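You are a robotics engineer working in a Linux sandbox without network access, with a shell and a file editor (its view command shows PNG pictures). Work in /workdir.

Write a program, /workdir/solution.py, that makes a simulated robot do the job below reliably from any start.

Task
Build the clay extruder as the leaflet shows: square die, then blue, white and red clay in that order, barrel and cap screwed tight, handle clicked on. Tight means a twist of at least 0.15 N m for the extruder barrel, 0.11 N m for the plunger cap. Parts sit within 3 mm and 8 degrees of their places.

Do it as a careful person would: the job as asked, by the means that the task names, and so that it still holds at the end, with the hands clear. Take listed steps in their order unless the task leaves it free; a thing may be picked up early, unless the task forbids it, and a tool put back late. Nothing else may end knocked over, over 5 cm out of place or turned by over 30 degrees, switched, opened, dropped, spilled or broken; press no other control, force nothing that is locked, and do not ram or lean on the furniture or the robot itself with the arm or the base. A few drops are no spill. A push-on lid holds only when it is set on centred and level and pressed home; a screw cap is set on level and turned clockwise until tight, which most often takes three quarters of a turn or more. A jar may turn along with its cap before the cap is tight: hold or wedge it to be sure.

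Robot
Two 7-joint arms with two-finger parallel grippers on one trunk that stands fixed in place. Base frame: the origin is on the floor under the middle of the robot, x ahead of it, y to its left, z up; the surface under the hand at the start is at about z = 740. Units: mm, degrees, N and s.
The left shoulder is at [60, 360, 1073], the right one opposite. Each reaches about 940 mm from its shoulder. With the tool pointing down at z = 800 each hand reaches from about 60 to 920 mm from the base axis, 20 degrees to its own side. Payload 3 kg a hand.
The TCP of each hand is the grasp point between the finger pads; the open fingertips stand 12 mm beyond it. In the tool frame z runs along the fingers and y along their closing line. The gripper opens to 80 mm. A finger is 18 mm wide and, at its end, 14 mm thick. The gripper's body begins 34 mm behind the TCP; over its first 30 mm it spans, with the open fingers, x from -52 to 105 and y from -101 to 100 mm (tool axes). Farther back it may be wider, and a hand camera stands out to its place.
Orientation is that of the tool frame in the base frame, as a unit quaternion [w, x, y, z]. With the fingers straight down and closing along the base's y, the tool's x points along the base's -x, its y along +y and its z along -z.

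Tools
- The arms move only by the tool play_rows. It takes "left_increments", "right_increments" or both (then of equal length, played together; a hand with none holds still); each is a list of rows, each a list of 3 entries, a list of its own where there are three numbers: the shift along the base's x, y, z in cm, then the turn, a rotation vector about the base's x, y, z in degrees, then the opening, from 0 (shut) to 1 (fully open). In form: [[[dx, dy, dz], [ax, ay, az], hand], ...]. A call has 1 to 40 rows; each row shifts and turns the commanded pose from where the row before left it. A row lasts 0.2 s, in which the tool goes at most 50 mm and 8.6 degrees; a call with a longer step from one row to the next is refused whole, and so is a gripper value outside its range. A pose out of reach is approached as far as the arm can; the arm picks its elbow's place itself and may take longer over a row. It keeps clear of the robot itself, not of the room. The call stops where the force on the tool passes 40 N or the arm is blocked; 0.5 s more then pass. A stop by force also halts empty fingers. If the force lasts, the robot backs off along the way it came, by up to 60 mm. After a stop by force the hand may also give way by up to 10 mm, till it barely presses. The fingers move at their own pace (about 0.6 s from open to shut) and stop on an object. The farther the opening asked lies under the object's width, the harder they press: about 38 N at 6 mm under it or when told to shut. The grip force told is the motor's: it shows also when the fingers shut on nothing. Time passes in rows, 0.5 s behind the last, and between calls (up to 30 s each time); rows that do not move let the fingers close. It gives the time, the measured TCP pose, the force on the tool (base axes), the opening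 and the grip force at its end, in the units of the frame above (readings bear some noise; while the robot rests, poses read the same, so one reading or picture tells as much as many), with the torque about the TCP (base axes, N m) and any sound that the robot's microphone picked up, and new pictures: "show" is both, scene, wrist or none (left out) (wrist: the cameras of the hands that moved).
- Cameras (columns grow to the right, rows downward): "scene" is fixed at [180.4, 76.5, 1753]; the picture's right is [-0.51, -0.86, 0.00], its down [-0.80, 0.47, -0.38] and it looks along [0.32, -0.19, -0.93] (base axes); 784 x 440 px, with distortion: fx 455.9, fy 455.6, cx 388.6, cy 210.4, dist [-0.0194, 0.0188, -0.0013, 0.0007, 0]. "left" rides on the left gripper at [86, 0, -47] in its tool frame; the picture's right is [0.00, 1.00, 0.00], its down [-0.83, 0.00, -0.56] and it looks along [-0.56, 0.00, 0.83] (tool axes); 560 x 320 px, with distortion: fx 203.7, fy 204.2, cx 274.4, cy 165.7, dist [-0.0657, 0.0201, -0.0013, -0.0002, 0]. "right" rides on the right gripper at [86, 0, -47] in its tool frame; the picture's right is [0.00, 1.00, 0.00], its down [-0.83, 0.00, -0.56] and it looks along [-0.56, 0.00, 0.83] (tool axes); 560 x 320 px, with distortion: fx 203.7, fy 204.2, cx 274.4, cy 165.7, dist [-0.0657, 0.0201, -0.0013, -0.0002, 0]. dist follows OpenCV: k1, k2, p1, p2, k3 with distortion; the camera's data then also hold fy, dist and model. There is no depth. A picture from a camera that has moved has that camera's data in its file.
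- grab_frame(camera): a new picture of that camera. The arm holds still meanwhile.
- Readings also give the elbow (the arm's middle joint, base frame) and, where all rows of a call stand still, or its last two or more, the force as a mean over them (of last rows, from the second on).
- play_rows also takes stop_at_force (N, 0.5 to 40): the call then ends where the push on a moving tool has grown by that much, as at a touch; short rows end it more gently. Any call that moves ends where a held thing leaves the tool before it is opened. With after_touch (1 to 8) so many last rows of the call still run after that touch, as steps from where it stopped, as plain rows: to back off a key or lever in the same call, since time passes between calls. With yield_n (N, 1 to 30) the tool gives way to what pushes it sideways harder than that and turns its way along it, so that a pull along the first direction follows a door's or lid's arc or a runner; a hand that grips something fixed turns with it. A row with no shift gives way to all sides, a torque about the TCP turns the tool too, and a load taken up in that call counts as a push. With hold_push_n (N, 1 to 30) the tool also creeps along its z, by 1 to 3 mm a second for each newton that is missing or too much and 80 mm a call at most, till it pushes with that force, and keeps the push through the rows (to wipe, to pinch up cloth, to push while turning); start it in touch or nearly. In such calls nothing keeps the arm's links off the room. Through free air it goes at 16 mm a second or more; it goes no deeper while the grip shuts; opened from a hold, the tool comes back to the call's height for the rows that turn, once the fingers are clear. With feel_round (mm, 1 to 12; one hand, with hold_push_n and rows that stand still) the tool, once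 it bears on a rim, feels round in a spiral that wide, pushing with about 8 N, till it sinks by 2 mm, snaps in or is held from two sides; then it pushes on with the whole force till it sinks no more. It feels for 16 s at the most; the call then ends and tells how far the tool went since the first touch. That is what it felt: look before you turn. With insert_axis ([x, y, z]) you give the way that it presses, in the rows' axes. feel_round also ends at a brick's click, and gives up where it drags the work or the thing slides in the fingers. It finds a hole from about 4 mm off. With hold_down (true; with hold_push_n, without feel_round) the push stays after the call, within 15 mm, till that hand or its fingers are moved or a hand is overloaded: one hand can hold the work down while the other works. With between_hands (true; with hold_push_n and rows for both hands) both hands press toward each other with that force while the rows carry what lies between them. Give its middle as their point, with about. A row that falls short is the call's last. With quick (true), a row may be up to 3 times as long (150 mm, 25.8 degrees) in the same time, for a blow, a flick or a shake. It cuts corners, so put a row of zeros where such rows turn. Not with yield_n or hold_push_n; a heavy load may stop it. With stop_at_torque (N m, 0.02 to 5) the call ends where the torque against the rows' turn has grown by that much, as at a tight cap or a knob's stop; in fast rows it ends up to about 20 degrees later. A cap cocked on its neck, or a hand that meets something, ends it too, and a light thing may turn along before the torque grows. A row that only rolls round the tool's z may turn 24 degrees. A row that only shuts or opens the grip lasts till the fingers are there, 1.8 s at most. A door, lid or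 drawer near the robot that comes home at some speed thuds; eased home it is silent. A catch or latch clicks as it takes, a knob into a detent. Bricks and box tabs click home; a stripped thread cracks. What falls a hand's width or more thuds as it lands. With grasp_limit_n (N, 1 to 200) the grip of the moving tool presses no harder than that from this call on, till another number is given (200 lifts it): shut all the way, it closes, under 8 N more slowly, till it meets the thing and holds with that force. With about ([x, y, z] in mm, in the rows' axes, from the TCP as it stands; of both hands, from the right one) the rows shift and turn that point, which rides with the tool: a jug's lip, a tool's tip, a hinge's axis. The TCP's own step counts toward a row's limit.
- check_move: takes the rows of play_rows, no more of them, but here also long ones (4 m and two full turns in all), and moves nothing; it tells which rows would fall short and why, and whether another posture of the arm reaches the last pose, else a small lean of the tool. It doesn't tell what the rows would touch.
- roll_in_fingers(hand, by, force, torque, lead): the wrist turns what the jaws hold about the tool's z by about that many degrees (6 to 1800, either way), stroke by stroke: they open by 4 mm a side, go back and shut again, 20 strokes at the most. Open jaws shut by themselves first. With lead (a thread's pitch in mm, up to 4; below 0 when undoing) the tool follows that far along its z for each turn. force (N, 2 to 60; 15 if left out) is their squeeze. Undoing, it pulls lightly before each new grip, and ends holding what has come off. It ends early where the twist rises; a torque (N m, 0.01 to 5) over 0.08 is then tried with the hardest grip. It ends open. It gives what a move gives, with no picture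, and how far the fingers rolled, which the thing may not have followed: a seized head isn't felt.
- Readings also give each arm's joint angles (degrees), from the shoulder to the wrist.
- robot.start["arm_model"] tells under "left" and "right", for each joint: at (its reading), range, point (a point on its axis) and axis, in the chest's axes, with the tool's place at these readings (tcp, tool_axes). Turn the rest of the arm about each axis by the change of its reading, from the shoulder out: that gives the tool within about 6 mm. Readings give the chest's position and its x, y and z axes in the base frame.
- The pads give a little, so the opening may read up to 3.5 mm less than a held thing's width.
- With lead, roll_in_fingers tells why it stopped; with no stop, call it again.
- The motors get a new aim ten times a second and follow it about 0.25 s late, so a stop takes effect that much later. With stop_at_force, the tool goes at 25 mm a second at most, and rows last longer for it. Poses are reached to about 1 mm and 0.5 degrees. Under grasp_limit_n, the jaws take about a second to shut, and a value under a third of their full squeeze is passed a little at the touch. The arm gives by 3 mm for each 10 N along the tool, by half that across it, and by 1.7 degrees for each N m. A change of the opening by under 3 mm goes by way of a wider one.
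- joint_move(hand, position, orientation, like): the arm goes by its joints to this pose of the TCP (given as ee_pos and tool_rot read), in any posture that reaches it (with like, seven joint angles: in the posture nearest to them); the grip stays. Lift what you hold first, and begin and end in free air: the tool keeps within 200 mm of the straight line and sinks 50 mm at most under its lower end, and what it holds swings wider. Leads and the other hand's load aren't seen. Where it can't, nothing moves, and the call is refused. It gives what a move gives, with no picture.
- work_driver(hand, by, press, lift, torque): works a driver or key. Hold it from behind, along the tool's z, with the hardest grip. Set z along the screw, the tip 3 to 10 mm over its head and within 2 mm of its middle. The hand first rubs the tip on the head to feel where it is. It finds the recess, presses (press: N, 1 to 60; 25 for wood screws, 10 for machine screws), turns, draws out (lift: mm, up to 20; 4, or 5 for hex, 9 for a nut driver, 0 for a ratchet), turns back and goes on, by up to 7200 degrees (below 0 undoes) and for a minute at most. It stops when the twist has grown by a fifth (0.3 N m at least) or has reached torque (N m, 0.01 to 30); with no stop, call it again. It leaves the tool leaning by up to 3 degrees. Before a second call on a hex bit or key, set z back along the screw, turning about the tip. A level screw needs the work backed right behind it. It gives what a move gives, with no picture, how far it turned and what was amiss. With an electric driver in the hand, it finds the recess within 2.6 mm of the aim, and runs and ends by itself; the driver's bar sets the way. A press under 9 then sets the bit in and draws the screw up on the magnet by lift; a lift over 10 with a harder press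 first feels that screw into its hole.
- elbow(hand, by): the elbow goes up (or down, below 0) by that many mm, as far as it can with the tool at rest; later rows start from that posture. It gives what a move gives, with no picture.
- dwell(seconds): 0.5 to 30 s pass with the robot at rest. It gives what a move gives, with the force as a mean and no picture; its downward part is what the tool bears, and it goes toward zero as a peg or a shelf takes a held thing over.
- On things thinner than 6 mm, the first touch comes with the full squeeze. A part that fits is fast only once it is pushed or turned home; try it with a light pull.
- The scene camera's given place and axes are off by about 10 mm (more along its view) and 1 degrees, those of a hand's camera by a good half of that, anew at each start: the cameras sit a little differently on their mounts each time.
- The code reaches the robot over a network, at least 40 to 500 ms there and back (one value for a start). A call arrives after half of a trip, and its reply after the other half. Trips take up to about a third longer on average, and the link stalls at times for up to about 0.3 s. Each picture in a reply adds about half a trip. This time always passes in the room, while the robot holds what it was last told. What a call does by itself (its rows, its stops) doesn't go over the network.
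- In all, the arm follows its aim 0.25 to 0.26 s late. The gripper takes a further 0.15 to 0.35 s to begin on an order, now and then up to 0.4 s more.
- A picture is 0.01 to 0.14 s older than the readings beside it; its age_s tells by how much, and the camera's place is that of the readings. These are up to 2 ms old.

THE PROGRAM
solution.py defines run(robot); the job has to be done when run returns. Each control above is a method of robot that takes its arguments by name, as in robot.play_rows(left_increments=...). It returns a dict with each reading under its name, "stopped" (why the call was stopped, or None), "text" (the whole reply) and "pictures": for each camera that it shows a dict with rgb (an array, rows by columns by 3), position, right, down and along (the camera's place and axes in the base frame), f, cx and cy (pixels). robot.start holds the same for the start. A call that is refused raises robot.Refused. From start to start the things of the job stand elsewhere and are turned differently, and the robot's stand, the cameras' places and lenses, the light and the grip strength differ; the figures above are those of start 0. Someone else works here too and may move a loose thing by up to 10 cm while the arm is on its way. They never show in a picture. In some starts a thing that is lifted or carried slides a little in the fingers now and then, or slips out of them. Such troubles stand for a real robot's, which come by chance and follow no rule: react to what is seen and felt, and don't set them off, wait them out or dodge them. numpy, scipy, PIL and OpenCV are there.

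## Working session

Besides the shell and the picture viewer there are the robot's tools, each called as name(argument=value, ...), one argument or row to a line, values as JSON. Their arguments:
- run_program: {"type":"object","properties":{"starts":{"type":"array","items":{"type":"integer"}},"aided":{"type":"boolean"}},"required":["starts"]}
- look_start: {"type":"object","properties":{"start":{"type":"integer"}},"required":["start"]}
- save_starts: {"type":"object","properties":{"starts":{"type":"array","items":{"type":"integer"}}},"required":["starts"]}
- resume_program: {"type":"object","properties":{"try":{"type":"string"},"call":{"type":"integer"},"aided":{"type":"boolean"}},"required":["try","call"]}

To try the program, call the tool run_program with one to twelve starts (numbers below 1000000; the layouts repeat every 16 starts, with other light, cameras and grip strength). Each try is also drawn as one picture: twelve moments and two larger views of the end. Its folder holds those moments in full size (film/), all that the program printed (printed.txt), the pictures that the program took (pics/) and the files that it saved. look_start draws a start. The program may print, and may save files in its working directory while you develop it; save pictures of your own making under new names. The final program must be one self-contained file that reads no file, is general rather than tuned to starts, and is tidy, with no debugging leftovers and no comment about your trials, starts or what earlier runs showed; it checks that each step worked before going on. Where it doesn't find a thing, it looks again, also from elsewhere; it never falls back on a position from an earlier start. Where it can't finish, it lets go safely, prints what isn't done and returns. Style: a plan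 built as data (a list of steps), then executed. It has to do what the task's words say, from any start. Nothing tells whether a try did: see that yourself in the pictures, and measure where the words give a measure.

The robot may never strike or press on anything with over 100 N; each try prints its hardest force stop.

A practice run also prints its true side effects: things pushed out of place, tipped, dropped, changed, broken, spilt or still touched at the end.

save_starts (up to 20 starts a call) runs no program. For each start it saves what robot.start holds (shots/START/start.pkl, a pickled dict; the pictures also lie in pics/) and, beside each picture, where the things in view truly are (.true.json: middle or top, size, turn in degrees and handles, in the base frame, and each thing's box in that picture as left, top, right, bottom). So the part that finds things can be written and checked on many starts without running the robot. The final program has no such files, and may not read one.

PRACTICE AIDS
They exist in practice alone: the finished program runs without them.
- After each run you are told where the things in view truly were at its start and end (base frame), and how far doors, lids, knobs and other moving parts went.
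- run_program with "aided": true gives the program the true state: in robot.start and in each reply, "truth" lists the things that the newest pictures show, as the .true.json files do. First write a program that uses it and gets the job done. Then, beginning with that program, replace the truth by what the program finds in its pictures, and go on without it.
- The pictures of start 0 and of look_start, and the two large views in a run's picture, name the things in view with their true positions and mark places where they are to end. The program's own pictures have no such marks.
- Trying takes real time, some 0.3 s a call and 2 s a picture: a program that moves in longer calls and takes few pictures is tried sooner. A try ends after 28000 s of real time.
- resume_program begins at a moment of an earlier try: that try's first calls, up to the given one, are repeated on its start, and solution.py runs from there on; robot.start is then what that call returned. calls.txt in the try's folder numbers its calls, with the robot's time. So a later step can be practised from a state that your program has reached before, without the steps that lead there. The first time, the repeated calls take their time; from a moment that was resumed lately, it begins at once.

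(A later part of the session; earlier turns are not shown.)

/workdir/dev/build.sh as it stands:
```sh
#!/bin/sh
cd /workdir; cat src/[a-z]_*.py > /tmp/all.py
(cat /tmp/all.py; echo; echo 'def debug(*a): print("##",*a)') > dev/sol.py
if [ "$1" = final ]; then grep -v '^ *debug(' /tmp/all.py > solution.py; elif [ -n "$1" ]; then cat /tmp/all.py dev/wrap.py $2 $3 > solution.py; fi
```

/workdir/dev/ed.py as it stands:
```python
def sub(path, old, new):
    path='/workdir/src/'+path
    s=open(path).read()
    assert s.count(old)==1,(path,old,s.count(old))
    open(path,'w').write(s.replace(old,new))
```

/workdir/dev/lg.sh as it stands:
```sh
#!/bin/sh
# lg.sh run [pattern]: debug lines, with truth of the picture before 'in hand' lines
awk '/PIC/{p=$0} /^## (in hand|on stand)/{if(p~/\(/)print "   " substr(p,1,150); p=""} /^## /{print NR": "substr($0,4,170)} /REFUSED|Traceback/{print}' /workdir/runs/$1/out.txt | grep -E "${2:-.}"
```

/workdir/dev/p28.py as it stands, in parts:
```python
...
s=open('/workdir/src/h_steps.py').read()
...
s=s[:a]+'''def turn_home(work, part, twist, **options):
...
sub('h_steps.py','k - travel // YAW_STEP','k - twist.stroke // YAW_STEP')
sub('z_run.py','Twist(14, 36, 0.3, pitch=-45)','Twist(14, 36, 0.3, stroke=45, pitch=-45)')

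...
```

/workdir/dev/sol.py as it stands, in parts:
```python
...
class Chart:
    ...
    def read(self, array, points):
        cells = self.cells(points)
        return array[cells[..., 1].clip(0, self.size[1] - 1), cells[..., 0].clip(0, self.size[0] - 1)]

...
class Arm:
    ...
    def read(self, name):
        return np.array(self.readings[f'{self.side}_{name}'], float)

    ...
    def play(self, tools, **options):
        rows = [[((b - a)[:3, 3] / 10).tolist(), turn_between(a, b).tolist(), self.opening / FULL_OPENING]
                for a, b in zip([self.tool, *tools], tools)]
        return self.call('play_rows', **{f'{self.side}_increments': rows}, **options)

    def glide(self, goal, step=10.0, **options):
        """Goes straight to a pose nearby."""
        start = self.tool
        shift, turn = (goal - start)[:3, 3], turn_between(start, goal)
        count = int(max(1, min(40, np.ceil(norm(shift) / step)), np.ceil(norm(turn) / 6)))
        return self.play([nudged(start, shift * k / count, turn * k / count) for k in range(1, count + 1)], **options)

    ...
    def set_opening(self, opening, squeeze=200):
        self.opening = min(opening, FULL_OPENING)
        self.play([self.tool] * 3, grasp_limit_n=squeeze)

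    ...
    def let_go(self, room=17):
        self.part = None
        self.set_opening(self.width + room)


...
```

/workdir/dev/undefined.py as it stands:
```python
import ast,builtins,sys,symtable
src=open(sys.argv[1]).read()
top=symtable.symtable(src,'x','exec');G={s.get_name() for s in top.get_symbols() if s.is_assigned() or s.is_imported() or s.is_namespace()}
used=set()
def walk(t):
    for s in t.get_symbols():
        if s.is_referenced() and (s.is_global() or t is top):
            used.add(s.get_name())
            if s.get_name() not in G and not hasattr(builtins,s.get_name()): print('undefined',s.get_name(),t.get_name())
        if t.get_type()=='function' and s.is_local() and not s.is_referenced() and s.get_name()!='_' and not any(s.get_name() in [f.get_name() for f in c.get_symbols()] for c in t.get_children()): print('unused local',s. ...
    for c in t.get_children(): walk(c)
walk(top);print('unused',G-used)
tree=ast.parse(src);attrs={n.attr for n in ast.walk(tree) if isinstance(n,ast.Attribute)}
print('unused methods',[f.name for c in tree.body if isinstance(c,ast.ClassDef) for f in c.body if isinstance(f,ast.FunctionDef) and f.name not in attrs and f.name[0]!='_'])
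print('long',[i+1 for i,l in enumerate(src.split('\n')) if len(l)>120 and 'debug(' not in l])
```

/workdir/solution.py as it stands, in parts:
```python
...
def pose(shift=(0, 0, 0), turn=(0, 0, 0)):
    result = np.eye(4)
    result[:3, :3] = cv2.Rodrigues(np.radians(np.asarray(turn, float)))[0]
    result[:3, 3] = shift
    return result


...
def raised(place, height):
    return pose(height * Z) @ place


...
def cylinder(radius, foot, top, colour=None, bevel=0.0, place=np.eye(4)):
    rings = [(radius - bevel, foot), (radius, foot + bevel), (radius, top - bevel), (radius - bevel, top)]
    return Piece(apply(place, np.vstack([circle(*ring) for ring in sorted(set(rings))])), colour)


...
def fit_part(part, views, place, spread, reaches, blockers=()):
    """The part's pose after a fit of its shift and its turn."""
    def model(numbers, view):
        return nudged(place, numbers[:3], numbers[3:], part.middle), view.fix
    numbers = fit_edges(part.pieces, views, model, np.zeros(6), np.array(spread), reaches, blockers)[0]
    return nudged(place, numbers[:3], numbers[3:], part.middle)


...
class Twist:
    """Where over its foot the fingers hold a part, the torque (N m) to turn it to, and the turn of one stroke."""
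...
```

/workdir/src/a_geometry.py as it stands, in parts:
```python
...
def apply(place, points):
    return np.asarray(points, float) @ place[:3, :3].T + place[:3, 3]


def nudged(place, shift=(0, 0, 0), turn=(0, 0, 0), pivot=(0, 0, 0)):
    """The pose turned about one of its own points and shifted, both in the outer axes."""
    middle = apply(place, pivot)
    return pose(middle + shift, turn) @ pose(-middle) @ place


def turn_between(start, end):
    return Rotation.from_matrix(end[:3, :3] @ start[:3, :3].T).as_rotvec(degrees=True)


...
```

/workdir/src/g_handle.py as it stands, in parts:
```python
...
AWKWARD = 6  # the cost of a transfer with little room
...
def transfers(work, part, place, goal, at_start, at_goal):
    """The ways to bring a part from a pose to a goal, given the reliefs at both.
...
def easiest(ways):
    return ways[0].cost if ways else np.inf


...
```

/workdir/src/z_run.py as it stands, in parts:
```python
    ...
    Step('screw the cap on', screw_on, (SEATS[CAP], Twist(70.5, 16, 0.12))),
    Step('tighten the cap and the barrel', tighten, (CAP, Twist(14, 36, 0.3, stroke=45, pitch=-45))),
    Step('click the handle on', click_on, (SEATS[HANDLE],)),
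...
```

```bash
cd /workdir/dev; cat > x4.py <<'EOF'

def experiment(robot):
    class A(Arm):
        def __init__(s):
            s.robot,s.side,s.readings=robot,'left',dict(robot.start);s.opening=52;s.part=None;s.last_sound=None
    arm=A();home=arm.tool
    def yaws():
        r=robot.grab_frame(camera='scene');return [(t['name'][:4],t['yaw']) for t in r['truth'] if t['name'] in('plunger cap','extruder barrel')]
    print('start',yaws())
    for sign,tq in ((-1,.11),(-1,.16),(-1,.22),(1,.08),(1,.11),(1,.15),(1,.2),(1,.3)):
        arm.glide(home);arm.set_opening(0);start=arm.tool
        pivot=apply(inv(start),np.r_[560,-80,start[2,3]])
        r=arm.play([nudged(start,turn=sign*.5*k*Z,pivot=pivot) for k in range(1,41)],stop_at_torque=tq)
        t=turn_between(start,arm.tool)[2];arm.let_go()
        print(sign,tq,(r['stopped'] or 'no stop')[:18],'hand turned',round(t,1),r['left_ft_torque'],yaws())
EOF
./build.sh dev dev/x4.py
```

```text
(no output)
```

resume_program(
  try="029_start73",
  call=427,
  aided=true,
)

```text
start 73: the program ran to its end; ended at 942 s after 41 calls; force stops 0; side effects: none; picture: runs/030_start73/film.png
truly, at the start (base frame, mm): square die middle [535.0, 206.0, 761.0], turned -94.0 degrees; clay slug middle [679.0, -302.0, 750.0], turned 44.0 degrees; clay slug middle [675.0, -185.0, 750.0], turned -10.0 degrees; clay slug middle [478.0, -343.0, 750.0], turned 91.0 degrees; extruder barrel middle [609.0, 114.0, 802.0], turned -94.0 degrees; plunger cap middle [529.0, -195.0, 781.0], turned 82.0 degrees; tee handle middle [368.0, -262.0, 750.0], turned 96.0 degrees; triangle die middle [532.0, 149.0, 761.0], turned -94.0 degrees; leaf rod middle [525.0, 288.0, 763.0], turned -103.0 degrees; small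 tile middle [539.0, -339.0, 743.0], turned -86.0 degrees; die board middle [571.0, 147.0, 755.0], turned -94.0 degrees; round die middle [528.0, 92.0, 761.0], turned -94.0 degrees; leaf rod middle [525.0, 347.0, 763.0], turned -80.0 degrees; leaf rod middle [600.0, 347.0, 763.0], turned -91.0 degrees; filler rod middle [525.0, 406.0, 763.0], turned -97.0 degrees; filler rod middle [605.0, 406.0, 763.0], turned -90.0 degrees
truly, at the end (base frame, mm): square die middle [560.0, -80.0, 785.0], turned -88.0 degrees; clay slug middle [560.0, -80.0, 798.0], turned 47.0 degrees; clay slug middle [561.0, -80.0, 818.0], turned -9.0 degrees; extruder barrel middle [560.0, -80.0, 840.0], turned -106.0 degrees; plunger cap middle [560.0, -80.0, 925.0], turned 116.0 degrees; tee handle middle [368.0, -262.0, 750.0], turned 96.0 degrees; round die middle [528.0, 92.0, 761.0], turned -94.0 degrees; triangle die middle [532.0, 149.0, 761.0], turned -94.0 degrees; die board middle [571.0, 147.0, 755.0], turned -94.0 degrees; small tile middle [539.0, -339.0, 743.0], turned -86.0 degrees; leaflet middle [873.0, -15.0, 873.0], turned -88.0 degrees; leaf rod middle [525.0, 288.0, 763.0], turned -103.0 degrees; leaf rod middle [525.0, 347.0, 763.0], turned -80.0 degrees; leaf rod middle [600.0, 347.0, 763.0], turned -91.0 degrees
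start [('extr', -110.0), ('plun', 77.0)]
-1 0.11 stopped in row 3 ( hand turned -0.3 [-0.02, -0.03, 0.02] [('extr', -110.0), ('plun', 77.0)]
-1 0.16 stopped in row 2 ( hand turned 0.0 [0.03, 0.02, -0.02] [('extr', -110.0), ('plun', 77.0)]
-1 0.22 stopped in row 3 ( hand turned -0.4 [0.01, 0.01, 0.0] [('extr', -110.0), ('plun', 76.0)]
1 0.08 stopped in row 3 ( hand turned 0.2 [0.0, -0.01, 0.01] [('extr', -110.0), ('plun', 76.0)]
1 0.11 stopped in row 2 ( hand turned 0.3 [-0.02, -0.02, 0.06] [('extr', -110.0), ('plun', 77.0)]
1 0.15 stopped in row 3 ( hand turned 0.4 [-0.01, -0.02, 0.05] [('extr', -110.0), ('plun', 77.0)]
1 0.2 no stop hand turned 19.6 [0.02, -0.05, -0.1] [('extr', -106.0), ('plun', 96.0)]
1 0.3 no stop hand turned 19.8 [-0.01, -0.04, -0.02] [('extr', -106.0), ('plun', 116.0)]
calls 41 real 85 cpu 0
```

```bash
cd /workdir/dev; python - <<'EOF'
s=open('x4.py').read()
s=s.replace("((-1,.11),(-1,.16),(-1,.22),(1,.08),(1,.11),(1,.15),(1,.2),(1,.3))","((-1,.25),(-1,.3),(-1,.35),(1,.15),(1,.18),(-1,.4),(1,.18),(1,.21),(-1,.45),(-1,.5),(-1,.6),(-1,.7),(-1,.8))").replace("sign*.5*k","sign*(.5 if sign>0 else 1)*k").replace("r['left_ft_torque'],","r.get('heard'),")
open('x4.py','w').write(s)
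EOF
./build.sh dev dev/x4.py
```

```text
(no output)
```

resume_program(
  try="029_start73",
  call=427,
  aided=true,
)

```text
start 73: the program ran to its end; ended at 979 s after 66 calls; force stops 0; side effects: none; picture: runs/031_start73/film.png
truly, at the start (base frame, mm): square die middle [535.0, 206.0, 761.0], turned -94.0 degrees; clay slug middle [679.0, -302.0, 750.0], turned 44.0 degrees; clay slug middle [675.0, -185.0, 750.0], turned -10.0 degrees; clay slug middle [478.0, -343.0, 750.0], turned 91.0 degrees; extruder barrel middle [609.0, 114.0, 802.0], turned -94.0 degrees; plunger cap middle [529.0, -195.0, 781.0], turned 82.0 degrees; tee handle middle [368.0, -262.0, 750.0], turned 96.0 degrees; triangle die middle [532.0, 149.0, 761.0], turned -94.0 degrees; leaf rod middle [525.0, 288.0, 763.0], turned -103.0 degrees; small tile middle [539.0, -339.0, 743.0], turned -86.0 degrees; die board middle [571.0, 147.0, 755.0], turned -94.0 degrees; round die middle [528.0, 92.0, 761.0], turned -94.0 degrees; leaf rod middle [525.0, 347.0, 763.0], turned -80.0 degrees; leaf rod middle [600.0, 347.0, 763.0], turned -91.0 degrees; filler rod middle [525.0, 406.0, 763.0], turned -97.0 degrees; filler rod middle [605.0, 406.0, 763.0], turned -90.0 degrees
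truly, at the end (base frame, mm): extruder barrel middle [560.0, -80.0, 840.0], turned -118.0 degrees; plunger cap middle [560.0, -80.0, 925.0], turned 68.0 degrees; tee handle middle [368.0, -262.0, 750.0], turned 96.0 degrees; round die middle [528.0, 92.0, 761.0], turned -94.0 degrees; triangle die middle [532.0, 149.0, 761.0], turned -94.0 degrees; die board middle [571.0, 147.0, 755.0], turned -94.0 degrees; small tile middle [539.0, -339.0, 743.0], turned -86.0 degrees; leaflet middle [873.0, -15.0, 873.0], turned -88.0 degrees; leaf rod middle [525.0, 288.0, 763.0], turned -103.0 degrees; leaf rod middle [525.0, 347.0, 763.0], turned -80.0 degrees; leaf rod middle [600.0, 347.0, 763.0], turned -91.0 degrees
start [('extr', -110.0), ('plun', 77.0)]
-1 0.25 stopped in row 3 ( hand turned -0.7 None [('extr', -110.0), ('plun', 76.0)]
-1 0.3 stopped in row 3 ( hand turned -0.6 None [('extr', -111.0), ('plun', 76.0)]
-1 0.35 stopped in row 3 ( hand turned -0.6 None [('extr', -112.0), ('plun', 75.0)]
1 0.15 stopped in row 4 ( hand turned 0.6 None [('extr', -112.0), ('plun', 75.0)]
1 0.18 stopped in row 4 ( hand turned 0.7 None [('extr', -112.0), ('plun', 76.0)]
-1 0.4 stopped in row 4 ( hand turned -2.2 None [('extr', -112.0), ('plun', 74.0)]
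1 0.18 stopped in row 5 ( hand turned 1.4 None [('extr', -112.0), ('plun', 75.0)]
1 0.21 no stop hand turned 19.9 None [('extr', -110.0), ('plun', 94.0)]
-1 0.45 stopped in row 22  hand turned -20.3 None [('extr', -112.0), ('plun', 75.0)]
-1 0.5 stopped in row 4 ( hand turned -1.8 None [('extr', -113.0), ('plun', 73.0)]
-1 0.6 stopped in row 3 ( hand turned -1.5 None [('extr', -115.0), ('plun', 71.0)]
-1 0.7 stopped in row 6 ( hand turned -3.6 None [('extr', -116.0), ('plun', 70.0)]
-1 0.8 stopped in row 11  hand turned -8.1 None [('extr', -118.0), ('plun', 68.0)]
calls 66 real 152 cpu 0
```

```bash
cd /workdir/dev; python - <<'EOF'
from ed import sub
sub('z_run.py',"Twist(14, 36, 0.3,","Twist(14, 36, 0.42,")
EOF
grep -H TROUBLE ../runs/018*/out.txt ../runs/019*/out.txt ../runs/02[0123789]*/out.txt | cut -c9-140; ./build.sh final; awk 'length>120{print FILENAME": "FNR": "length}' ../solution.py; awk 'length>120 && !/^ *debug/{print FILENAME": "$0}' ../src/*.py; python undefined.py ../solution.py
```

```text
018_start47/out.txt:## TROUBLE the square die slipped out of the fingers
018_start47/out.txt:## TROUBLE the square die does not sit in the fingers as it should
018_start47/out.txt:## TROUBLE the barrel slipped out of the fingers
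018_start47/out.txt:## TROUBLE no free way to the red clay
018_start47/out.txt:## TROUBLE no free way to the red clay
018_start47/out.txt:## TROUBLE no free way to the red clay
018_start47/out.txt:## TROUBLE no free way to the red clay
019_start35/out.txt:## TROUBLE the white clay does not sit in the fingers as it should
019_start35/out.txt:## TROUBLE the white clay is no longer where it was
019_start35/out.txt:## TROUBLE the white clay is no longer where it was
019_start47/out.txt:## TROUBLE the white clay does not sit in the fingers as it should
019_start47/out.txt:## TROUBLE the white clay does not sit in the fingers as it should
019_start47/out.txt:## TROUBLE the white clay does not sit in the fingers as it should
019_start47/out.txt:## TROUBLE the white clay does not sit in the fingers as it should
019_start47/out.txt:## TROUBLE the white clay does not sit in the fingers as it should
019_start47/out.txt:## TROUBLE the white clay does not sit in the fingers as it should
020_start34/out.txt:## TROUBLE the blue clay is no longer where it was
020_start34/out.txt:## TROUBLE no free way for the left arm
020_start34/out.txt:## TROUBLE the barrel does not go in
020_start39/out.txt:## TROUBLE no free way for the left arm
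020_start41/out.txt:## TROUBLE the white clay is no longer where it was
020_start41/out.txt:## TROUBLE no free way for the right arm
020_start41/out.txt:## TROUBLE no free way for the right arm
020_start41/out.txt:## TROUBLE no free way for the right arm
021_start46/out.txt:## TROUBLE the blue clay lies where it cannot be gripped
021_start46/out.txt:## TROUBLE the blue clay lies where it cannot be gripped
021_start46/out.txt:## TROUBLE the blue clay lies where it cannot be gripped
021_start46/out.txt:## TROUBLE the blue clay lies where it cannot be gripped
021_start46/out.txt:## TROUBLE the blue clay lies where it cannot be gripped
021_start46/out.txt:## TROUBLE the blue clay lies where it cannot be gripped
022_start36/out.txt:## TROUBLE the red clay is no longer where it was
022_start38/out.txt:## TROUBLE the barrel slipped out of the fingers
022_start38/out.txt:## TROUBLE the blue clay is no longer where it was
022_start42/out.txt:## TROUBLE the square die slipped out of the fingers
023_start44/out.txt:## TROUBLE the blue clay is no longer where it was
023_start46/out.txt:## TROUBLE the blue clay is no longer where it was
023_start46/out.txt:## TROUBLE the handle slipped out of the fingers
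023_start62/out.txt:## TROUBLE the cap does not get tight
027_start67/out.txt:## TROUBLE the blue clay cannot be brought to its place
027_start67/out.txt:## TROUBLE the white clay slipped out of the fingers
027_start68/out.txt:## TROUBLE the blue clay is no longer where it was
027_start71/out.txt:## TROUBLE the square die slipped out of the fingers
028_start73/out.txt:## TROUBLE the stand does not show clearly
028_start73/out.txt:## TROUBLE the stand does not show clearly
028_start73/out.txt:## TROUBLE the stand does not show clearly
028_start73/out.txt:## TROUBLE the barrel is nowhere to be seen
028_start73/out.txt:## TROUBLE the square die is nowhere to be seen
028_start73/out.txt:## TROUBLE the square die is nowhere to be seen
028_start73/out.txt:## TROUBLE the square die is nowhere to be seen
028_start73/out.txt:## TROUBLE the square die is nowhere to be seen
028_start73/out.txt:## TROUBLE the square die is nowhere to be seen
028_start74/out.txt:## TROUBLE the stand does not show clearly
028_start75/out.txt:## TROUBLE no free way for the right arm
028_start75/out.txt:## TROUBLE no free way for the right arm
028_start75/out.txt:## TROUBLE no free way for the right arm
028_start75/out.txt:## TROUBLE no free way for the right arm
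028_start75/out.txt:## TROUBLE no free way for the right arm
028_start75/out.txt:## TROUBLE no free way for the right arm
028_start78/out.txt:## TROUBLE the fingers missed the white clay
029_start74/out.txt:## TROUBLE the white clay is no longer where it was
029_start82/out.txt:## TROUBLE the stand does not show clearly
029_start82/out.txt:## TROUBLE the stand does not show clearly
029_start82/out.txt:## TROUBLE the stand does not show clearly
029_start82/out.txt:## TROUBLE the stand does not show clearly
../solution.py: 227: 127
../solution.py: 1243: 122
../solution.py: 1249: 121
../solution.py: 1343: 124
../solution.py: 1380: 121
../solution.py: 1461: 122
../solution.py: 1500: 124
../src/b_things.py:          *[cylinder(radius, 10, top, place=pose((-40, y, 0))) for y, radius, top in ((57, 6, 18), (0, 13, 24), (-57, 13, 24))]]
../src/g_handle.py:         twist = np.degrees(np.arccos(np.clip(np.einsum('gk,ok->og', goals[:, :3, 0], (grasps @ helds)[:, :3, 0]), -1, 1)))
../src/g_handle.py:             giving, needed = np.full(len(releases), np.inf), np.unique(same.reshape(twist.shape)[taking.min(0) < np.inf])
../src/g_handle.py:     points = points[(chart.read(room, points) > 35) & (norm(points - cup, axis=1) > 170) & (points[:, 1] > work.wall + 130)]
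../src/g_handle.py:     gaps = {other: norm((place - work.places[part])[:2, 3]) for other, place in work.places.items() if other is not part}
../src/h_steps.py:         if part not in work.places or easiest(transfers(work, part, work.places[part], goal, later(), later())) > AWKWARD:
../src/h_steps.py:     places = [fit_part(part, views, raised(home, lift), (2, 2, 3, 3, 3, 5), (4, 2.5, 1.5), blockers) for lift in (0, 5, 10)]
unused local pitch lattice
unused local l lambda
unused local l lambda
unused local l lambda
unused local b lambda
unused local l lambda
unused local l lambda
unused local l lambda
unused local l lambda
unused local .0 genexpr
unused local .0 genexpr
unused local .0 genexpr
unused local .0 genexpr
unused local .0 genexpr
unused local pixels sight_stand
unused local shifts sight_stand
unused local .0 genexpr
unused local .0 genexpr
unused local best spot_part
unused local .0 genexpr
unused local pixel nearest_views
unused local numbers agreement
unused local tones agreement
unused local .0 genexpr
unused local .0 genexpr
unused local model shows_square_hole
unused local .0 genexpr
unused local load route
unused local readings __init__
unused local without things
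unused local yaw look
unused local y survey
unused local x survey
unused local pitch survey
unused local .0 genexpr
unused local arm genexpr
unused local .0 genexpr
unused local relief guesses
unused local at_start transfers
unused local at_goal transfers
unused local arm transfers
unused local .0 genexpr
unused local ways hover
unused local arm hover
unused local .0 genexpr
unused local .0 genexpr
unused local now free_hand
unused local .0 genexpr
unused local place grip_mounted
unused local pivot turn_home
unused local .0 genexpr
unused {'run'}
unused methods []
long [227, 1243, 1249, 1343, 1380, 1461, 1500]
```

```bash
cd /workdir/dev; python - <<'EOF'
from ed import sub
sub('b_things.py',"""         *[cylinder(radius, 10, top, place=pose((-40, y, 0))) for y, radius, top in ((57, 6, 18), (0, 13, 24), (-57, 13, 24))]]
""","""         *[cylinder(radius, 10, top, place=pose((-40, y, 0)))
           for y, radius, top in ((57, 6, 18), (0, 13, 24), (-57, 13, 24))]]
""")
sub('g_handle.py',"""        twist = np.degrees(np.arccos(np.clip(np.einsum('gk,ok->og', goals[:, :3, 0], (grasps @ helds)[:, :3, 0]), -1, 1)))
""","""        twist = np.degrees(np.arccos(np.clip((grasps @ helds)[:, :3, 0] @ goals[:, :3, 0].T, -1, 1)))
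""")
sub('g_handle.py',"""            giving, needed = np.full(len(releases), np.inf), np.unique(same.reshape(twist.shape)[taking.min(0) < np.inf])
""","""            giving = np.full(len(releases), np.inf)
            needed = np.unique(same.reshape(twist.shape)[taking.min(0) < np.inf])
""")
sub('g_handle.py',"""    points = points[(chart.read(room, points) > 35) & (norm(points - cup, axis=1) > 170) & (points[:, 1] > work.wall + 130)]
""","""    points = points[(norm(points - cup, axis=1) > 170) & (points[:, 1] > work.wall + 130)]
    points = points[chart.read(room, points) > 35]
""")
sub('g_handle.py',"""    gaps = {other: norm((place - work.places[part])[:2, 3]) for other, place in work.places.items() if other is not part}
""","""    gaps = {other: norm((place - work.places[part])[:2, 3])
            for other, place in work.places.items() if other is not part}
""")
sub('h_steps.py',"""        if part not in work.places or easiest(transfers(work, part, work.places[part], goal, later(), later())) > AWKWARD:
""","""        ways = transfers(work, part, work.places[part], goal, later(), later()) if part in work.places else []
        if easiest(ways) > AWKWARD:
""")
sub('h_steps.py',"""    places = [fit_part(part, views, raised(home, lift), (2, 2, 3, 3, 3, 5), (4, 2.5, 1.5), blockers) for lift in (0, 5, 10)]
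""","""    places = [fit_part(part, views, raised(home, lift), (2, 2, 3, 3, 3, 5), (4, 2.5, 1.5), blockers)
              for lift in (0, 5, 10)]
""")
EOF
./build.sh final; awk 'length>120{print FILENAME": "FNR": "length}' ../solution.py; python -m py_compile ../solution.py; ./build.sh dev
```

```text
(no output)
```

run_program(
  starts=[98,100,101,103,105,107,110,111],
)

```text
start 98: the program ran to its end; ended at 1030 s after 594 calls; force stops 0; side effects: none; picture: runs/032_start98/film.png
truly, at the start (base frame, mm): square die middle [574.0, 191.0, 761.0], turned -77.0 degrees; clay slug middle [825.0, 7.0, 750.0], turned 45.0 degrees; clay slug middle [896.0, -370.0, 750.0], turned -145.0 degrees; clay slug middle [765.0, -186.0, 750.0], turned 93.0 degrees; extruder barrel middle [672.0, 125.0, 802.0], turned -77.0 degrees; plunger cap middle [825.0, -123.0, 781.0], turned 5.0 degrees; tee handle middle [702.0, -99.0, 750.0], turned -17.0 degrees; triangle die middle [587.0, 136.0, 761.0], turned -77.0 degrees; round die middle [600.0, 80.0, 761.0], turned -77.0 degrees; die board middle [626.0, 145.0, 755.0], turned -77.0 degrees; leaf rod middle [675.0, 338.0, 763.0], turned -103.0 degrees; small tile middle [675.0, -250.0, 743.0], turned -90.0 degrees; leaf rod middle [675.0, 397.0, 763.0], turned -80.0 degrees; leaf rod middle [750.0, 397.0, 763.0], turned -91.0 degrees; filler rod middle [675.0, 456.0, 763.0], turned -97.0 degrees; clay work tile middle [715.0, 455.0, 743.0], turned -90.0 degrees
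truly, at the end (base frame, mm): square die middle [710.0, -30.0, 785.0], turned -90.0 degrees; clay slug middle [710.0, -30.0, 818.0], turned -154.0 degrees; clay slug middle [710.0, -30.0, 838.0], turned 88.0 degrees; extruder barrel middle [710.0, -30.0, 840.0], turned -100.0 degrees; plunger cap middle [710.0, -30.0, 925.0], turned -4.0 degrees; tee handle middle [710.0, -30.0, 967.0], turned 90.0 degrees; leaf rod middle [675.0, 397.0, 763.0], turned -80.0 degrees; leaf rod middle [675.0, 338.0, 763.0], turned -103.0 degrees; filler rod middle [675.0, 456.0, 763.0], turned -97.0 degrees; filler rod middle [675.0, 513.0, 763.0], turned -85.0 degrees; triangle die middle [587.0, 136.0, 761.0], turned -77.0 degrees
calls 594 real 920 cpu 63

start 100: the program ran to its end; ended at 787 s after 440 calls; force stops 0; side effects: none; picture: runs/032_start100/film.png
truly, at the start (base frame, mm): square die middle [642.0, 211.0, 761.0], turned -91.0 degrees; clay slug middle [503.0, -187.0, 750.0], turned -69.0 degrees; clay slug middle [446.0, -328.0, 750.0], turned -7.0 degrees; clay slug middle [594.0, -9.0, 750.0], turned -10.0 degrees; extruder barrel middle [720.0, 123.0, 802.0], turned -91.0 degrees; plunger cap middle [562.0, -62.0, 781.0], turned 54.0 degrees; tee handle middle [708.0, -456.0, 750.0], turned 111.0 degrees; round die middle [640.0, 97.0, 761.0], turned -91.0 degrees; triangle die middle [641.0, 154.0, 761.0], turned -91.0 degrees; small tile middle [625.0, -300.0, 743.0], turned -90.0 degrees; die board middle [681.0, 153.0, 755.0], turned -91.0 degrees; leaf rod middle [625.0, 288.0, 763.0], turned -103.0 degrees; leaf rod middle [625.0, 347.0, 763.0], turned -80.0 degrees; leaf rod middle [700.0, 347.0, 763.0], turned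 -91.0 degrees; filler rod middle [625.0, 406.0, 763.0], turned -97.0 degrees
truly, at the end (base frame, mm): extruder barrel middle [660.0, -80.0, 840.0], turned -105.0 degrees; plunger cap middle [660.0, -80.0, 925.0], turned 48.0 degrees; tee handle middle [660.0, -80.0, 967.0], turned -91.0 degrees; filler rod middle [625.0, 406.0, 763.0], turned -97.0 degrees; leaf rod middle [625.0, 347.0, 763.0], turned -80.0 degrees; filler rod middle [625.0, 463.0, 763.0], turned -85.0 degrees; leaf rod middle [625.0, 288.0, 763.0], turned -103.0 degrees; filler rod middle [625.0, 520.0, 763.0], turned -102.0 degrees; small tile middle [625.0, -300.0, 743.0], turned -90.0 degrees; clay work tile middle [665.0, 405.0, 743.0], turned -90.0 degrees; leaf rod middle [700.0, 347.0, 763.0], turned -91.0 degrees; filler rod middle [705.0, 406.0, 763.0], turned -90.0 degrees; filler rod middle [705.0, 463.0, 763.0], turned -91.0 degrees
drop in the white clay: the white clay is no longer where it was
calls 440 real 744 cpu 56

start 101: the program ran to its end; ended at 781 s after 463 calls; force stops 0; side effects: none; picture: runs/032_start101/film.png
truly, at the start (base frame, mm): square die middle [574.0, 220.0, 761.0], turned -96.0 degrees; clay slug middle [754.0, -46.0, 750.0], turned -73.0 degrees; clay slug middle [728.0, -156.0, 750.0], turned -28.0 degrees; clay slug middle [488.0, -331.0, 750.0], turned -32.0 degrees; extruder barrel middle [644.0, 124.0, 802.0], turned -96.0 degrees; plunger cap middle [481.0, -55.0, 781.0], turned 35.0 degrees; tee handle middle [457.0, -263.0, 750.0], turned 137.0 degrees; small tile middle [575.0, -250.0, 743.0], turned -90.0 degrees; triangle die middle [568.0, 163.0, 761.0], turned -96.0 degrees; die board middle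 [608.0, 159.0, 755.0], turned -96.0 degrees; round die middle [562.0, 106.0, 761.0], turned -96.0 degrees; leaf rod middle [575.0, 338.0, 763.0], turned -103.0 degrees; leaf rod middle [650.0, 397.0, 763.0], turned -91.0 degrees; leaflet middle [940.0, 71.0, 873.0], turned -87.0 degrees; leaf rod middle [575.0, 397.0, 763.0], turned -80.0 degrees; filler rod middle [655.0, 456.0, 763.0], turned -90.0 degrees
truly, at the end (base frame, mm): square die middle [611.0, -30.0, 785.0], turned -82.0 degrees; clay slug middle [609.0, -30.0, 798.0], turned -64.0 degrees; clay slug middle [610.0, -30.0, 818.0], turned -24.0 degrees; clay slug middle [610.0, -30.0, 838.0], turned -32.0 degrees; extruder barrel middle [610.0, -30.0, 840.0], turned -117.0 degrees; plunger cap middle [610.0, -30.0, 925.0], turned 34.0 degrees; tee handle middle [610.0, -30.0, 967.0], turned 90.0 degrees; leaf rod middle [575.0, 397.0, 763.0], turned -80.0 degrees; leaf rod middle [575.0, 338.0, 763.0], turned -103.0 degrees; filler rod middle [575.0, 456.0, 763.0], turned -97.0 degrees; filler rod middle [575.0, 513.0, 763.0], turned -85.0 degrees; leaf rod middle [650.0, 397.0, 763.0], turned -91.0 degrees; small tile middle [575.0, -250.0, 743.0], turned -90.0 degrees; clay work tile middle [615.0, 455.0, 743.0], turned -90.0 degrees; filler rod middle [575.0, 570.0, 763.0], turned -102.0 degrees; filler rod middle [655.0, 456.0, 763.0], turned -90.0 degrees
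calls 463 real 735 cpu 54

start 103: the program ran to its end; ended at 765 s after 435 calls; force stops 0; side effects: none; picture: runs/032_start103/film.png
truly, at the start (base frame, mm): square die middle [763.0, 162.0, 761.0], turned -102.0 degrees; clay slug middle [844.0, -220.0, 750.0], turned 9.0 degrees; clay slug middle [840.0, -290.0, 750.0], turned -153.0 degrees; clay slug middle [811.0, -388.0, 750.0], turned 142.0 degrees; extruder barrel middle [824.0, 61.0, 802.0], turned -102.0 degrees; plunger cap middle [862.0, -70.0, 781.0], turned 33.0 degrees; tee handle middle [668.0, -70.0, 750.0], turned 136.0 degrees; leaf rod middle [725.0, 238.0, 763.0], turned -103.0 degrees; leaf rod middle [725.0, 297.0, 763.0], turned -80.0 degrees; filler rod middle [725.0, 356.0, 763.0], turned -97.0 degrees; small tile middle [725.0, -350.0, 743.0], turned -90.0 degrees; triangle die middle [752.0, 106.0, 761.0], turned -102.0 degrees; round die middle [740.0, 50.0, 761.0], turned -102.0 degrees; filler rod middle [725.0, 413.0, 763.0], turned -85.0 degrees; leaf rod middle [800.0, 297.0, 763.0], turned -91.0 degrees; clay work tile middle [765.0, 355.0, 743.0], turned -90.0 degrees
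truly, at the end (base frame, mm): square die middle [760.0, -130.0, 785.0], turned -2.0 degrees; clay slug middle [759.0, -130.0, 798.0], turned 11.0 degrees; clay slug middle [759.0, -130.0, 818.0], turned -147.0 degrees; clay slug middle [760.0, -131.0, 838.0], turned 141.0 degrees; extruder barrel middle [760.0, -130.0, 840.0], turned -95.0 degrees; plunger cap middle [760.0, -130.0, 925.0], turned 18.0 degrees; tee handle middle [760.0, -130.0, 967.0], turned -89.0 degrees; filler rod middle [725.0, 413.0, 763.0], turned -85.0 degrees; filler rod middle [725.0, 356.0, 763.0], turned -97.0 degrees
calls 435 real 722 cpu 52

start 105: the program ran to its end; ended at 874 s after 531 calls; force stops 0; side effects: none; picture: runs/032_start105/film.png
truly, at the start (base frame, mm): square die middle [535.0, 206.0, 761.0], turned -94.0 degrees; clay slug middle [679.0, -303.0, 750.0], turned 44.0 degrees; clay slug middle [675.0, -185.0, 750.0], turned -10.0 degrees; clay slug middle [478.0, -344.0, 750.0], turned 91.0 degrees; extruder barrel middle [609.0, 114.0, 802.0], turned -94.0 degrees; plunger cap middle [529.0, -195.0, 781.0], turned 82.0 degrees; tee handle middle [368.0, -262.0, 750.0], turned 96.0 degrees; small tile middle [539.0, -339.0, 743.0], turned -86.0 degrees; leaf rod middle [525.0, 288.0, 763.0], turned -103.0 degrees; leaf rod middle [600.0, 347.0, 763.0], turned -91.0 degrees; leaf rod middle [525.0, 347.0, 763.0], turned -80.0 degrees; triangle die middle [532.0, 149.0, 761.0], turned -94.0 degrees; die board middle [571.0, 147.0, 755.0], turned -94.0 degrees; filler rod middle [605.0, 406.0, 763.0], turned -90.0 degrees; filler rod middle [525.0, 406.0, 763.0], turned -97.0 degrees; round die middle [528.0, 92.0, 761.0],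 turned -94.0 degrees
truly, at the end (base frame, mm): square die middle [560.0, -80.0, 785.0], turned -90.0 degrees; clay slug middle [560.0, -81.0, 818.0], turned -8.0 degrees; clay slug middle [560.0, -80.0, 838.0], turned 121.0 degrees; extruder barrel middle [560.0, -80.0, 840.0], turned -112.0 degrees; plunger cap middle [560.0, -80.0, 925.0], turned 73.0 degrees; tee handle middle [560.0, -80.0, 967.0], turned 90.0 degrees; filler rod middle [525.0, 406.0, 763.0], turned -97.0 degrees; leaf rod middle [525.0, 347.0, 763.0], turned -80.0 degrees; filler rod middle [525.0, 463.0, 763.0], turned -85.0 degrees; leaf rod middle [525.0, 288.0, 763.0], turned -103.0 degrees; filler rod middle [525.0, 520.0, 763.0], turned -102.0 degrees; small tile middle [539.0, -339.0, 743.0], turned -86.0 degrees; leaf rod middle [600.0, 347.0, 763.0], turned -91.0 degrees; filler rod middle [605.0, 406.0, 763.0], turned -90.0 degrees; clay work tile middle [565.0, 405.0, 743.0], turned -90.0 degrees; filler rod middle [605.0, 463.0, 763.0], turned -91.0 degrees
drop in the red clay: the red clay is no longer where it was
calls 531 real 812 cpu 66

start 107: the program ran to its end; ended at 851 s after 464 calls; force stops 0; side effects: none; picture: runs/032_start107/film.png
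truly, at the start (base frame, mm): square die middle [675.0, 109.0, 761.0], turned -91.0 degrees; clay slug middle [767.0, -184.0, 750.0], turned 96.0 degrees; clay slug middle [502.0, -209.0, 756.0], turned 1.0 degrees; clay slug middle [550.0, -263.0, 756.0], turned -131.0 degrees; extruder barrel middle [753.0, 20.0, 802.0], turned -91.0 degrees; plunger cap middle [681.0, -363.0, 781.0], turned 17.0 degrees; tee handle middle [760.0, -324.0, 750.0], turned -104.0 degrees; leaf rod middle [625.0, 238.0, 763.0], turned -103.0 degrees; small tile middle [542.0, -292.0, 743.0], turned -58.0 degrees; leaf rod middle [625.0, 297.0, 763.0], turned -80.0 degrees; triangle die middle [673.0, 52.0, 761.0], turned -91.0 degrees; leaf rod middle [700.0, 297.0, 763.0], turned -91.0 degrees; filler rod middle [625.0, 356.0, 763.0], turned -97.0 degrees; round die middle [672.0, -5.0, 761.0], turned -91.0 degrees; die board middle [713.0, 51.0, 755.0], turned -91.0 degrees; filler rod middle [705.0, 356.0, 763.0], turned -90.0 degrees
truly, at the end (base frame, mm): clay slug middle [660.0, -131.0, 818.0], turned 2.0 degrees; clay slug middle [660.0, -131.0, 838.0], turned -124.0 degrees; extruder barrel middle [660.0, -130.0, 840.0], turned -153.0 degrees; plunger cap middle [660.0, -130.0, 925.0], turned 14.0 degrees; tee handle middle [660.0, -130.0, 967.0], turned -90.0 degrees; small tile middle [542.0, -292.0, 743.0], turned -58.0 degrees; filler rod middle [625.0, 413.0, 763.0], turned -85.0 degrees; filler rod middle [625.0, 356.0, 763.0], turned -97.0 degrees; filler rod middle [625.0, 470.0, 763.0], turned -102.0 degrees; leaf rod middle [625.0, 297.0, 763.0], turned -80.0 degrees; leaf rod middle [625.0, 238.0, 763.0], turned -103.0 degrees; clay work tile middle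 [665.0, 355.0, 743.0], turned -90.0 degrees; filler rod middle [705.0, 413.0, 763.0], turned -91.0 degrees; filler rod middle [705.0, 356.0, 763.0], turned -90.0 degrees; leaf rod middle [700.0, 297.0, 763.0], turned -91.0 degrees; filler rod middle [705.0, 470.0, 763.0], turned -93.0 degrees
screw the barrel in: the barrel does not go in
calls 464 real 788 cpu 55

start 110: the program ran to its end; ended at 790 s after 482 calls; force stops 0; side effects: none; picture: runs/032_start110/film.png
truly, at the start (base frame, mm): square die middle [560.0, 221.0, 761.0], turned -95.0 degrees; clay slug middle [813.0, -39.0, 750.0], turned -21.0 degrees; clay slug middle [718.0, -403.0, 750.0], turned -7.0 degrees; clay slug middle [662.0, -126.0, 750.0], turned 91.0 degrees; extruder barrel middle [632.0, 128.0, 802.0], turned -95.0 degrees; plunger cap middle [808.0, -144.0, 781.0], turned 153.0 degrees; tee handle middle [813.0, -244.0, 750.0], turned 73.0 degrees; small tile middle [675.0, -250.0, 743.0], turned -90.0 degrees; triangle die middle [555.0, 164.0, 761.0], turned -95.0 degrees; round die middle [550.0, 108.0, 761.0], turned -95.0 degrees; die board middle [595.0, 161.0, 755.0], turned -95.0 degrees; leaf rod middle [675.0, 338.0, 763.0], turned -103.0 degrees; leaf rod middle [675.0, 397.0, 763.0], turned -80.0 degrees; leaf rod middle [750.0, 397.0, 763.0], turned -91.0 degrees; filler rod middle [675.0, 456.0, 763.0], turned -97.0 degrees
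truly, at the end (base frame, mm): square die middle [710.0, -30.0, 785.0], turned -90.0 degrees; clay slug middle [710.0, -29.0, 798.0], turned -62.0 degrees; clay slug middle [709.0, -30.0, 838.0], turned 70.0 degrees; extruder barrel middle [710.0, -30.0, 840.0], turned -104.0 degrees; plunger cap middle [710.0, -30.0, 925.0], turned 157.0 degrees; tee handle middle [710.0, -30.0, 967.0], turned 90.0 degrees; leaf rod middle [675.0, 397.0, 763.0], turned -80.0 degrees; leaf rod middle [675.0, 338.0, 763.0], turned -103.0 degrees; triangle die middle [555.0, 164.0, 761.0], turned -95.0 degrees; filler rod middle [675.0, 456.0, 763.0], turned -97.0 degrees; filler rod middle [675.0, 513.0, 763.0], turned -85.0 degrees; die board middle [595.0, 161.0, 755.0], turned -95.0 degrees; round die middle [550.0, 108.0, 761.0], turned -95.0 degrees
calls 482 real 737 cpu 57

start 111: the program ran to its end; ended at 899 s after 502 calls; force stops 0; side effects: none; picture: runs/032_start111/film.png
truly, at the start (base frame, mm): square die middle [416.0, 197.0, 761.0], turned -97.0 degrees; clay slug middle [461.0, -457.0, 750.0], turned -116.0 degrees; clay slug middle [544.0, -198.0, 750.0], turned 44.0 degrees; clay slug middle [479.0, -287.0, 756.0], turned 91.0 degrees; extruder barrel middle [484.0, 101.0, 802.0], turned -97.0 degrees; plunger cap middle [434.0, -19.0, 781.0], turned 109.0 degrees; tee handle middle [606.0, -174.0, 750.0], turned 84.0 degrees; leaflet middle [810.0, -143.0, 873.0], turned -84.0 degrees; small tile middle [419.0, -244.0, 743.0], turned -54.0 degrees; leaf rod middle [525.0, 288.0, 763.0], turned -103.0 degrees; die board middle [449.0, 135.0, 755.0], turned -97.0 degrees; triangle die middle [409.0, 140.0, 761.0], turned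 -97.0 degrees; leaf rod middle [600.0, 347.0, 763.0], turned -91.0 degrees; leaf rod middle [525.0, 347.0, 763.0], turned -80.0 degrees; round die middle [402.0, 84.0, 761.0], turned -97.0 degrees; filler rod middle [605.0, 406.0, 763.0], turned -90.0 degrees
truly, at the end (base frame, mm): clay slug middle [559.0, -80.0, 818.0], turned 45.0 degrees; clay slug middle [560.0, -80.0, 838.0], turned 103.0 degrees; extruder barrel middle [560.0, -80.0, 840.0], turned -111.0 degrees; plunger cap middle [560.0, -80.0, 925.0], turned 105.0 degrees; tee handle middle [560.0, -80.0, 967.0], turned -90.0 degrees; filler rod middle [525.0, 406.0, 763.0], turned -97.0 degrees; leaf rod middle [525.0, 347.0, 763.0], turned -80.0 degrees; filler rod middle [525.0, 463.0, 763.0], turned -85.0 degrees; leaf rod middle [525.0, 288.0, 763.0], turned -103.0 degrees; filler rod middle [525.0, 520.0, 763.0], turned -102.0 degrees; small tile middle [419.0, -244.0, 743.0], turned -54.0 degrees; leaf rod middle [600.0, 347.0, 763.0], turned -91.0 degrees; filler rod middle [605.0, 406.0, 763.0], turned -90.0 degrees; clay work tile middle [565.0, 405.0, 743.0], turned -90.0 degrees; filler rod middle [605.0, 463.0, 763.0], turned -91.0 degrees; filler rod middle [605.0, 520.0, 763.0], turned -93.0 degrees
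drop in the white clay: the white clay is no longer where it was
calls 502 real 821 cpu 67
```

```bash
cd /workdir/dev; python res.py $(cd ../runs; ls -d 032*); for r in 032_start101 032_start103; do ./lg.sh $r 'die|hole'; done; ./lg.sh 032_start107 'barrel|felt|TROUBLE'
```

```text
032_start100 refused 0 
   square:L c0.0 p0 hole0.97 barrel:L c0.0 p0 z2.5/0.92 z-1.3/0.91 blue:R c0.0 p0 [-1.36 -0.31 0.75] white:R c0.9 p0 
  !the white clay is no longer where it was
   white:R c1.6 p0 [-0.54 -0.15 0.3 ] red:R c3.9 p22 [-0.83 0.43 0.33] cap:L c0.5 p7 z3.7/0.88 z-0.9/0.87 handle:R c0.4 p0 z-1.5/0.98
032_start101 refused 0 
   square:L c0.0 p0 hole0.97 barrel:R c0.0 p0 z3./0.87 z-2.3/0.94 blue:R c0.0 p0 (slid 1.0 8.1 0.7) [-1.21 -0.34 0.7 ] white:R c0.0 p0 [-0.45 -0.15 0.28] red:R c0.2 p0 [-0.75 0.4  0.31] cap:R c0.0 p0 z3.4/0.86 z-0.5/0.85 handle:R c0.6 p0 z-2.2/0.93
032_start103 refused 2 
   square:L c5.5 p22 hole0.97 barrel:L c2.4 p22 z3.8/0.93 z-1.1/0.94 blue:R c2.0 p7 [-1.33 -0.36 0.75] white:R c0.5 p7 [-0.51 -0.16 0.3 ] red:R c0.0 p0 [-0.84 0.4  0.33] cap:R c4.8 p23 z3.5/0.89 z-0.7/0.88 handle:R c1.8 p15 (slid -0.0 -0.5 0.5) z-2.1/0.98
032_start105 refused 0 
   square:L c0.1 p0 hole0.97 red:R c2.5 p90 (slid 0.0 -5.7 0.83) barrel:R c0.0 p0 z3.5/0.92 z-0.9/0.95 blue:R c0.0 p0 [-1.35 -0.35 0.77] white:R c0.0 p0 (slid 1.5 3.5 0.62) [-0.49 -0.16 0.29] red:R c8.6 p45 
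  !the red clay is no longer where it was
   red:R c10.5 p45 (slid 0.2 6.8 0.58) felt [-0.81 0.41 0.33] cap:R c0.0 p0 z3.3/0.9 z-1.1/0.9 handle:R c1.9 p0 z-2./0.92
032_start107 refused 0 
   square:R c0.0 p0 (slid 3.2 0.9 0.86) hole0.97 barrel:L c0.0 p0 (slid 13.1 0.2 0.69) felt 
  !the barrel does not go in
   barrel:R c0.0 p0 z2.3/0.91 z-0.5/0.92 blue:R c1.5 p0 (slid 0.6 7.9 0.71) [-1.29 -0.35 0.72] white:R c0.0 p0 [-0.49 -0.16 0.29] red:R c0.0 p0 [-0.78 0.41 0.32] cap:R c0.0 p0 z3.3/0.86 z-1.1/0.9 handle:R c0.0 p0 z-1.9/0.98
032_start110 refused 0 
   square:L c0.0 p0 (slid 5.5 0.0 0.88) hole0.97 blue:R c7.7 p8 barrel:R c0.0 p0 z2.6/0.89 z-2.5/0.9 blue:R c0.0 p0 [-1.25 -0.35 0.7 ] white:R c0.0 p0 [-0.42 -0.15 0.28] red:R c0.7 p8 (slid 0.5 7.3 0.85) [-0.73 0.42 0.32] cap:R c0.1 p0 z3.4/0.87 z-1.1/0.89 handle:R c2.5 p0 z-2.1/0.95
032_start111 refused 0 
   square:L c0.9 p0 hole0.97 handle:R c1.7 p0 barrel:L c0.1 p0 z2.6/0.89 z-1.9/0.85 blue:R c0.4 p0 [-1.3 -0.34 0.75] white:L c3.6 p15 
  !the white clay is no longer where it was
   white:R c4.0 p8 (slid 2.1 -3.9 0.68) felt [-0.47 -0.16 0.29] red:R c0.2 p0 [-0.78 0.41 0.32] cap:R c0.3 p0 (slid 8.3 -0.0 0.66) z3.3/0.85 z-1./0.84 handle:R c0.2 p0 z-1.9/0.84
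032_start98 refused 0 
   square:L c0.0 p0 hole0.97 blue:L c8.9 p23 handle:R c9.1 p7 (slid 0.5 -3.3 0.71) barrel:L c0.0 p0 z2.5/0.87 z-2.1/0.84 blue:R c0.0 p0 [-1.38 -0.34 0.76] white:R c2.7 p22 [-0.54 -0.16 0.3 ] red:R c0.5 p7 [-0.86 0.42 0.34] cap:R c0.5 p7 z3.2/0.84 z-0.5/0.89 handle:R c0.2 p0 (slid 3.3 -0.1 0.77) felt z-1.9/0.98
43: STEP lay the square die in the cup
49: examine square die [573.4 219.6 760.9] 0 81 0.86
55: way square die left 0.0 pitch 0 open 49.0 to [609. -30. 796.]
57: hover square die [0.5 0.6 0. ] 0.82
68: in hand square die [1.3 0.6 3. ] 0.93 1
69: held square die [609.5 -29.3 824.5] 94
75: feed square die False -3.6 of -3.1 [-0.6  0.2]
83: hole 0.97 [array([0.3, 0.2, 9.4]), array([0.3, 0.2, 9.5]), array([ 0.3,  0.2, 97.1])]
43: STEP lay the square die in the cup
49: examine square die [763. 162. 761.] 0 79 0.85
55: way square die left 5.5 pitch 22 open 49.0 to [ 759. -130.  797.]
57: hover square die [-0.9 -0.   0. ] 0.92
71: in hand square die [ 0.9 -1.6  1.8] 0.87 1
72: held square die [ 759.7 -130.3  826.2] -179
76: feed square die False -1.9 of -1.9 [-0.  -0.8]
84: hole 0.97 [array([-0.4,  0.5, -1.1]), array([-0.4,  0.5, -0.9]), array([-0.4,  0.5, 88.6])]
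51: neighbour barrel 1 0.95
84: STEP screw the barrel in
90: examine barrel [752.   20.4 802.4] 0 3 0.93
94: way barrel left 0.0 pitch 0 open 50.0 to [ 660. -130.  796.]
96: hover barrel [ 1.2  0.  -0. ] 0.98
105: in hand barrel [13.1  0.2 -5.7] 0.69 16
106: held barrel [ 659.7 -129.9  861.1] -156
115: feed barrel True 1.4 of 8.0 [0.4 0. ]
117: felt 1.4 [ 0.6 -0.4]
118: TROUBLE the barrel does not go in
123: in hand barrel [0.  1.8 0.9] 0.75 1
124: held barrel [560.7   8.6 817.5] 166
128: STEP screw the barrel in
135: examine barrel [559.2   8.3 792.4] 0 172 0.74
138: way barrel right 0.0 pitch 0 open 50.0 to [ 660. -130.  796.]
140: hover barrel [-0.1 -1.3 -0. ] 0.82
149: in hand barrel [ 1.3 -0.7 -0.1] 0.74 1
150: held barrel [ 659.1 -130.3  872.8] 75
156: feed barrel True 4.0 of 8.0 [-0.1 -0.1]
163: on stand barrel [-0.1 -0.2  2.3] tilt 0.4 yaw 4.9 0.91
171: stroke barrel  878.3 [-0.03  0.01  0.04] [-1.   0.   6.2] [ 42.6 -23.5  70.3]
181: stroke barrel  877.8 [-0.04  0.1  -0.01] [-0.2 -1.4  6.2] [ 42.5 -23.3  70.7]
190: stroke barrel  877.8 [-0.03  0.09 -0.01] [ 2.3 -2.2  6.1] [ 41.6 -22.5  70.4]
199: stroke barrel  878.3 [-0.03  0.11  0.02] [3.3 0.3 6.1] [ 41.6 -22.4  70.5]
211: stroke barrel  878.1 [-0.06  0.11  0.  ] [3.1 0.5 5.5] [ 41.9 -22.7  70.2]
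220: stroke barrel  878.8 [-0.04  0.12 -0.01] [-0.3  0.8  7.4] [ 41.7 -22.5  70.5]
230: stroke barrel  878.5 [-0.07  0.08 -0.01] [-2.  -0.9  6.9] [ 41.6 -22.4  70.8]
241: stroke barrel stopped in row 8  879.0 [-0.02  0.02 -0.09] [-0.7  1.2  0.7] [ 24.5  -3.8 -30.3]
248: on stand barrel [ 0.2 -0.3 -0.5] tilt 0.3 yaw 1.6 0.92
501: STEP tighten the cap and the barrel
```

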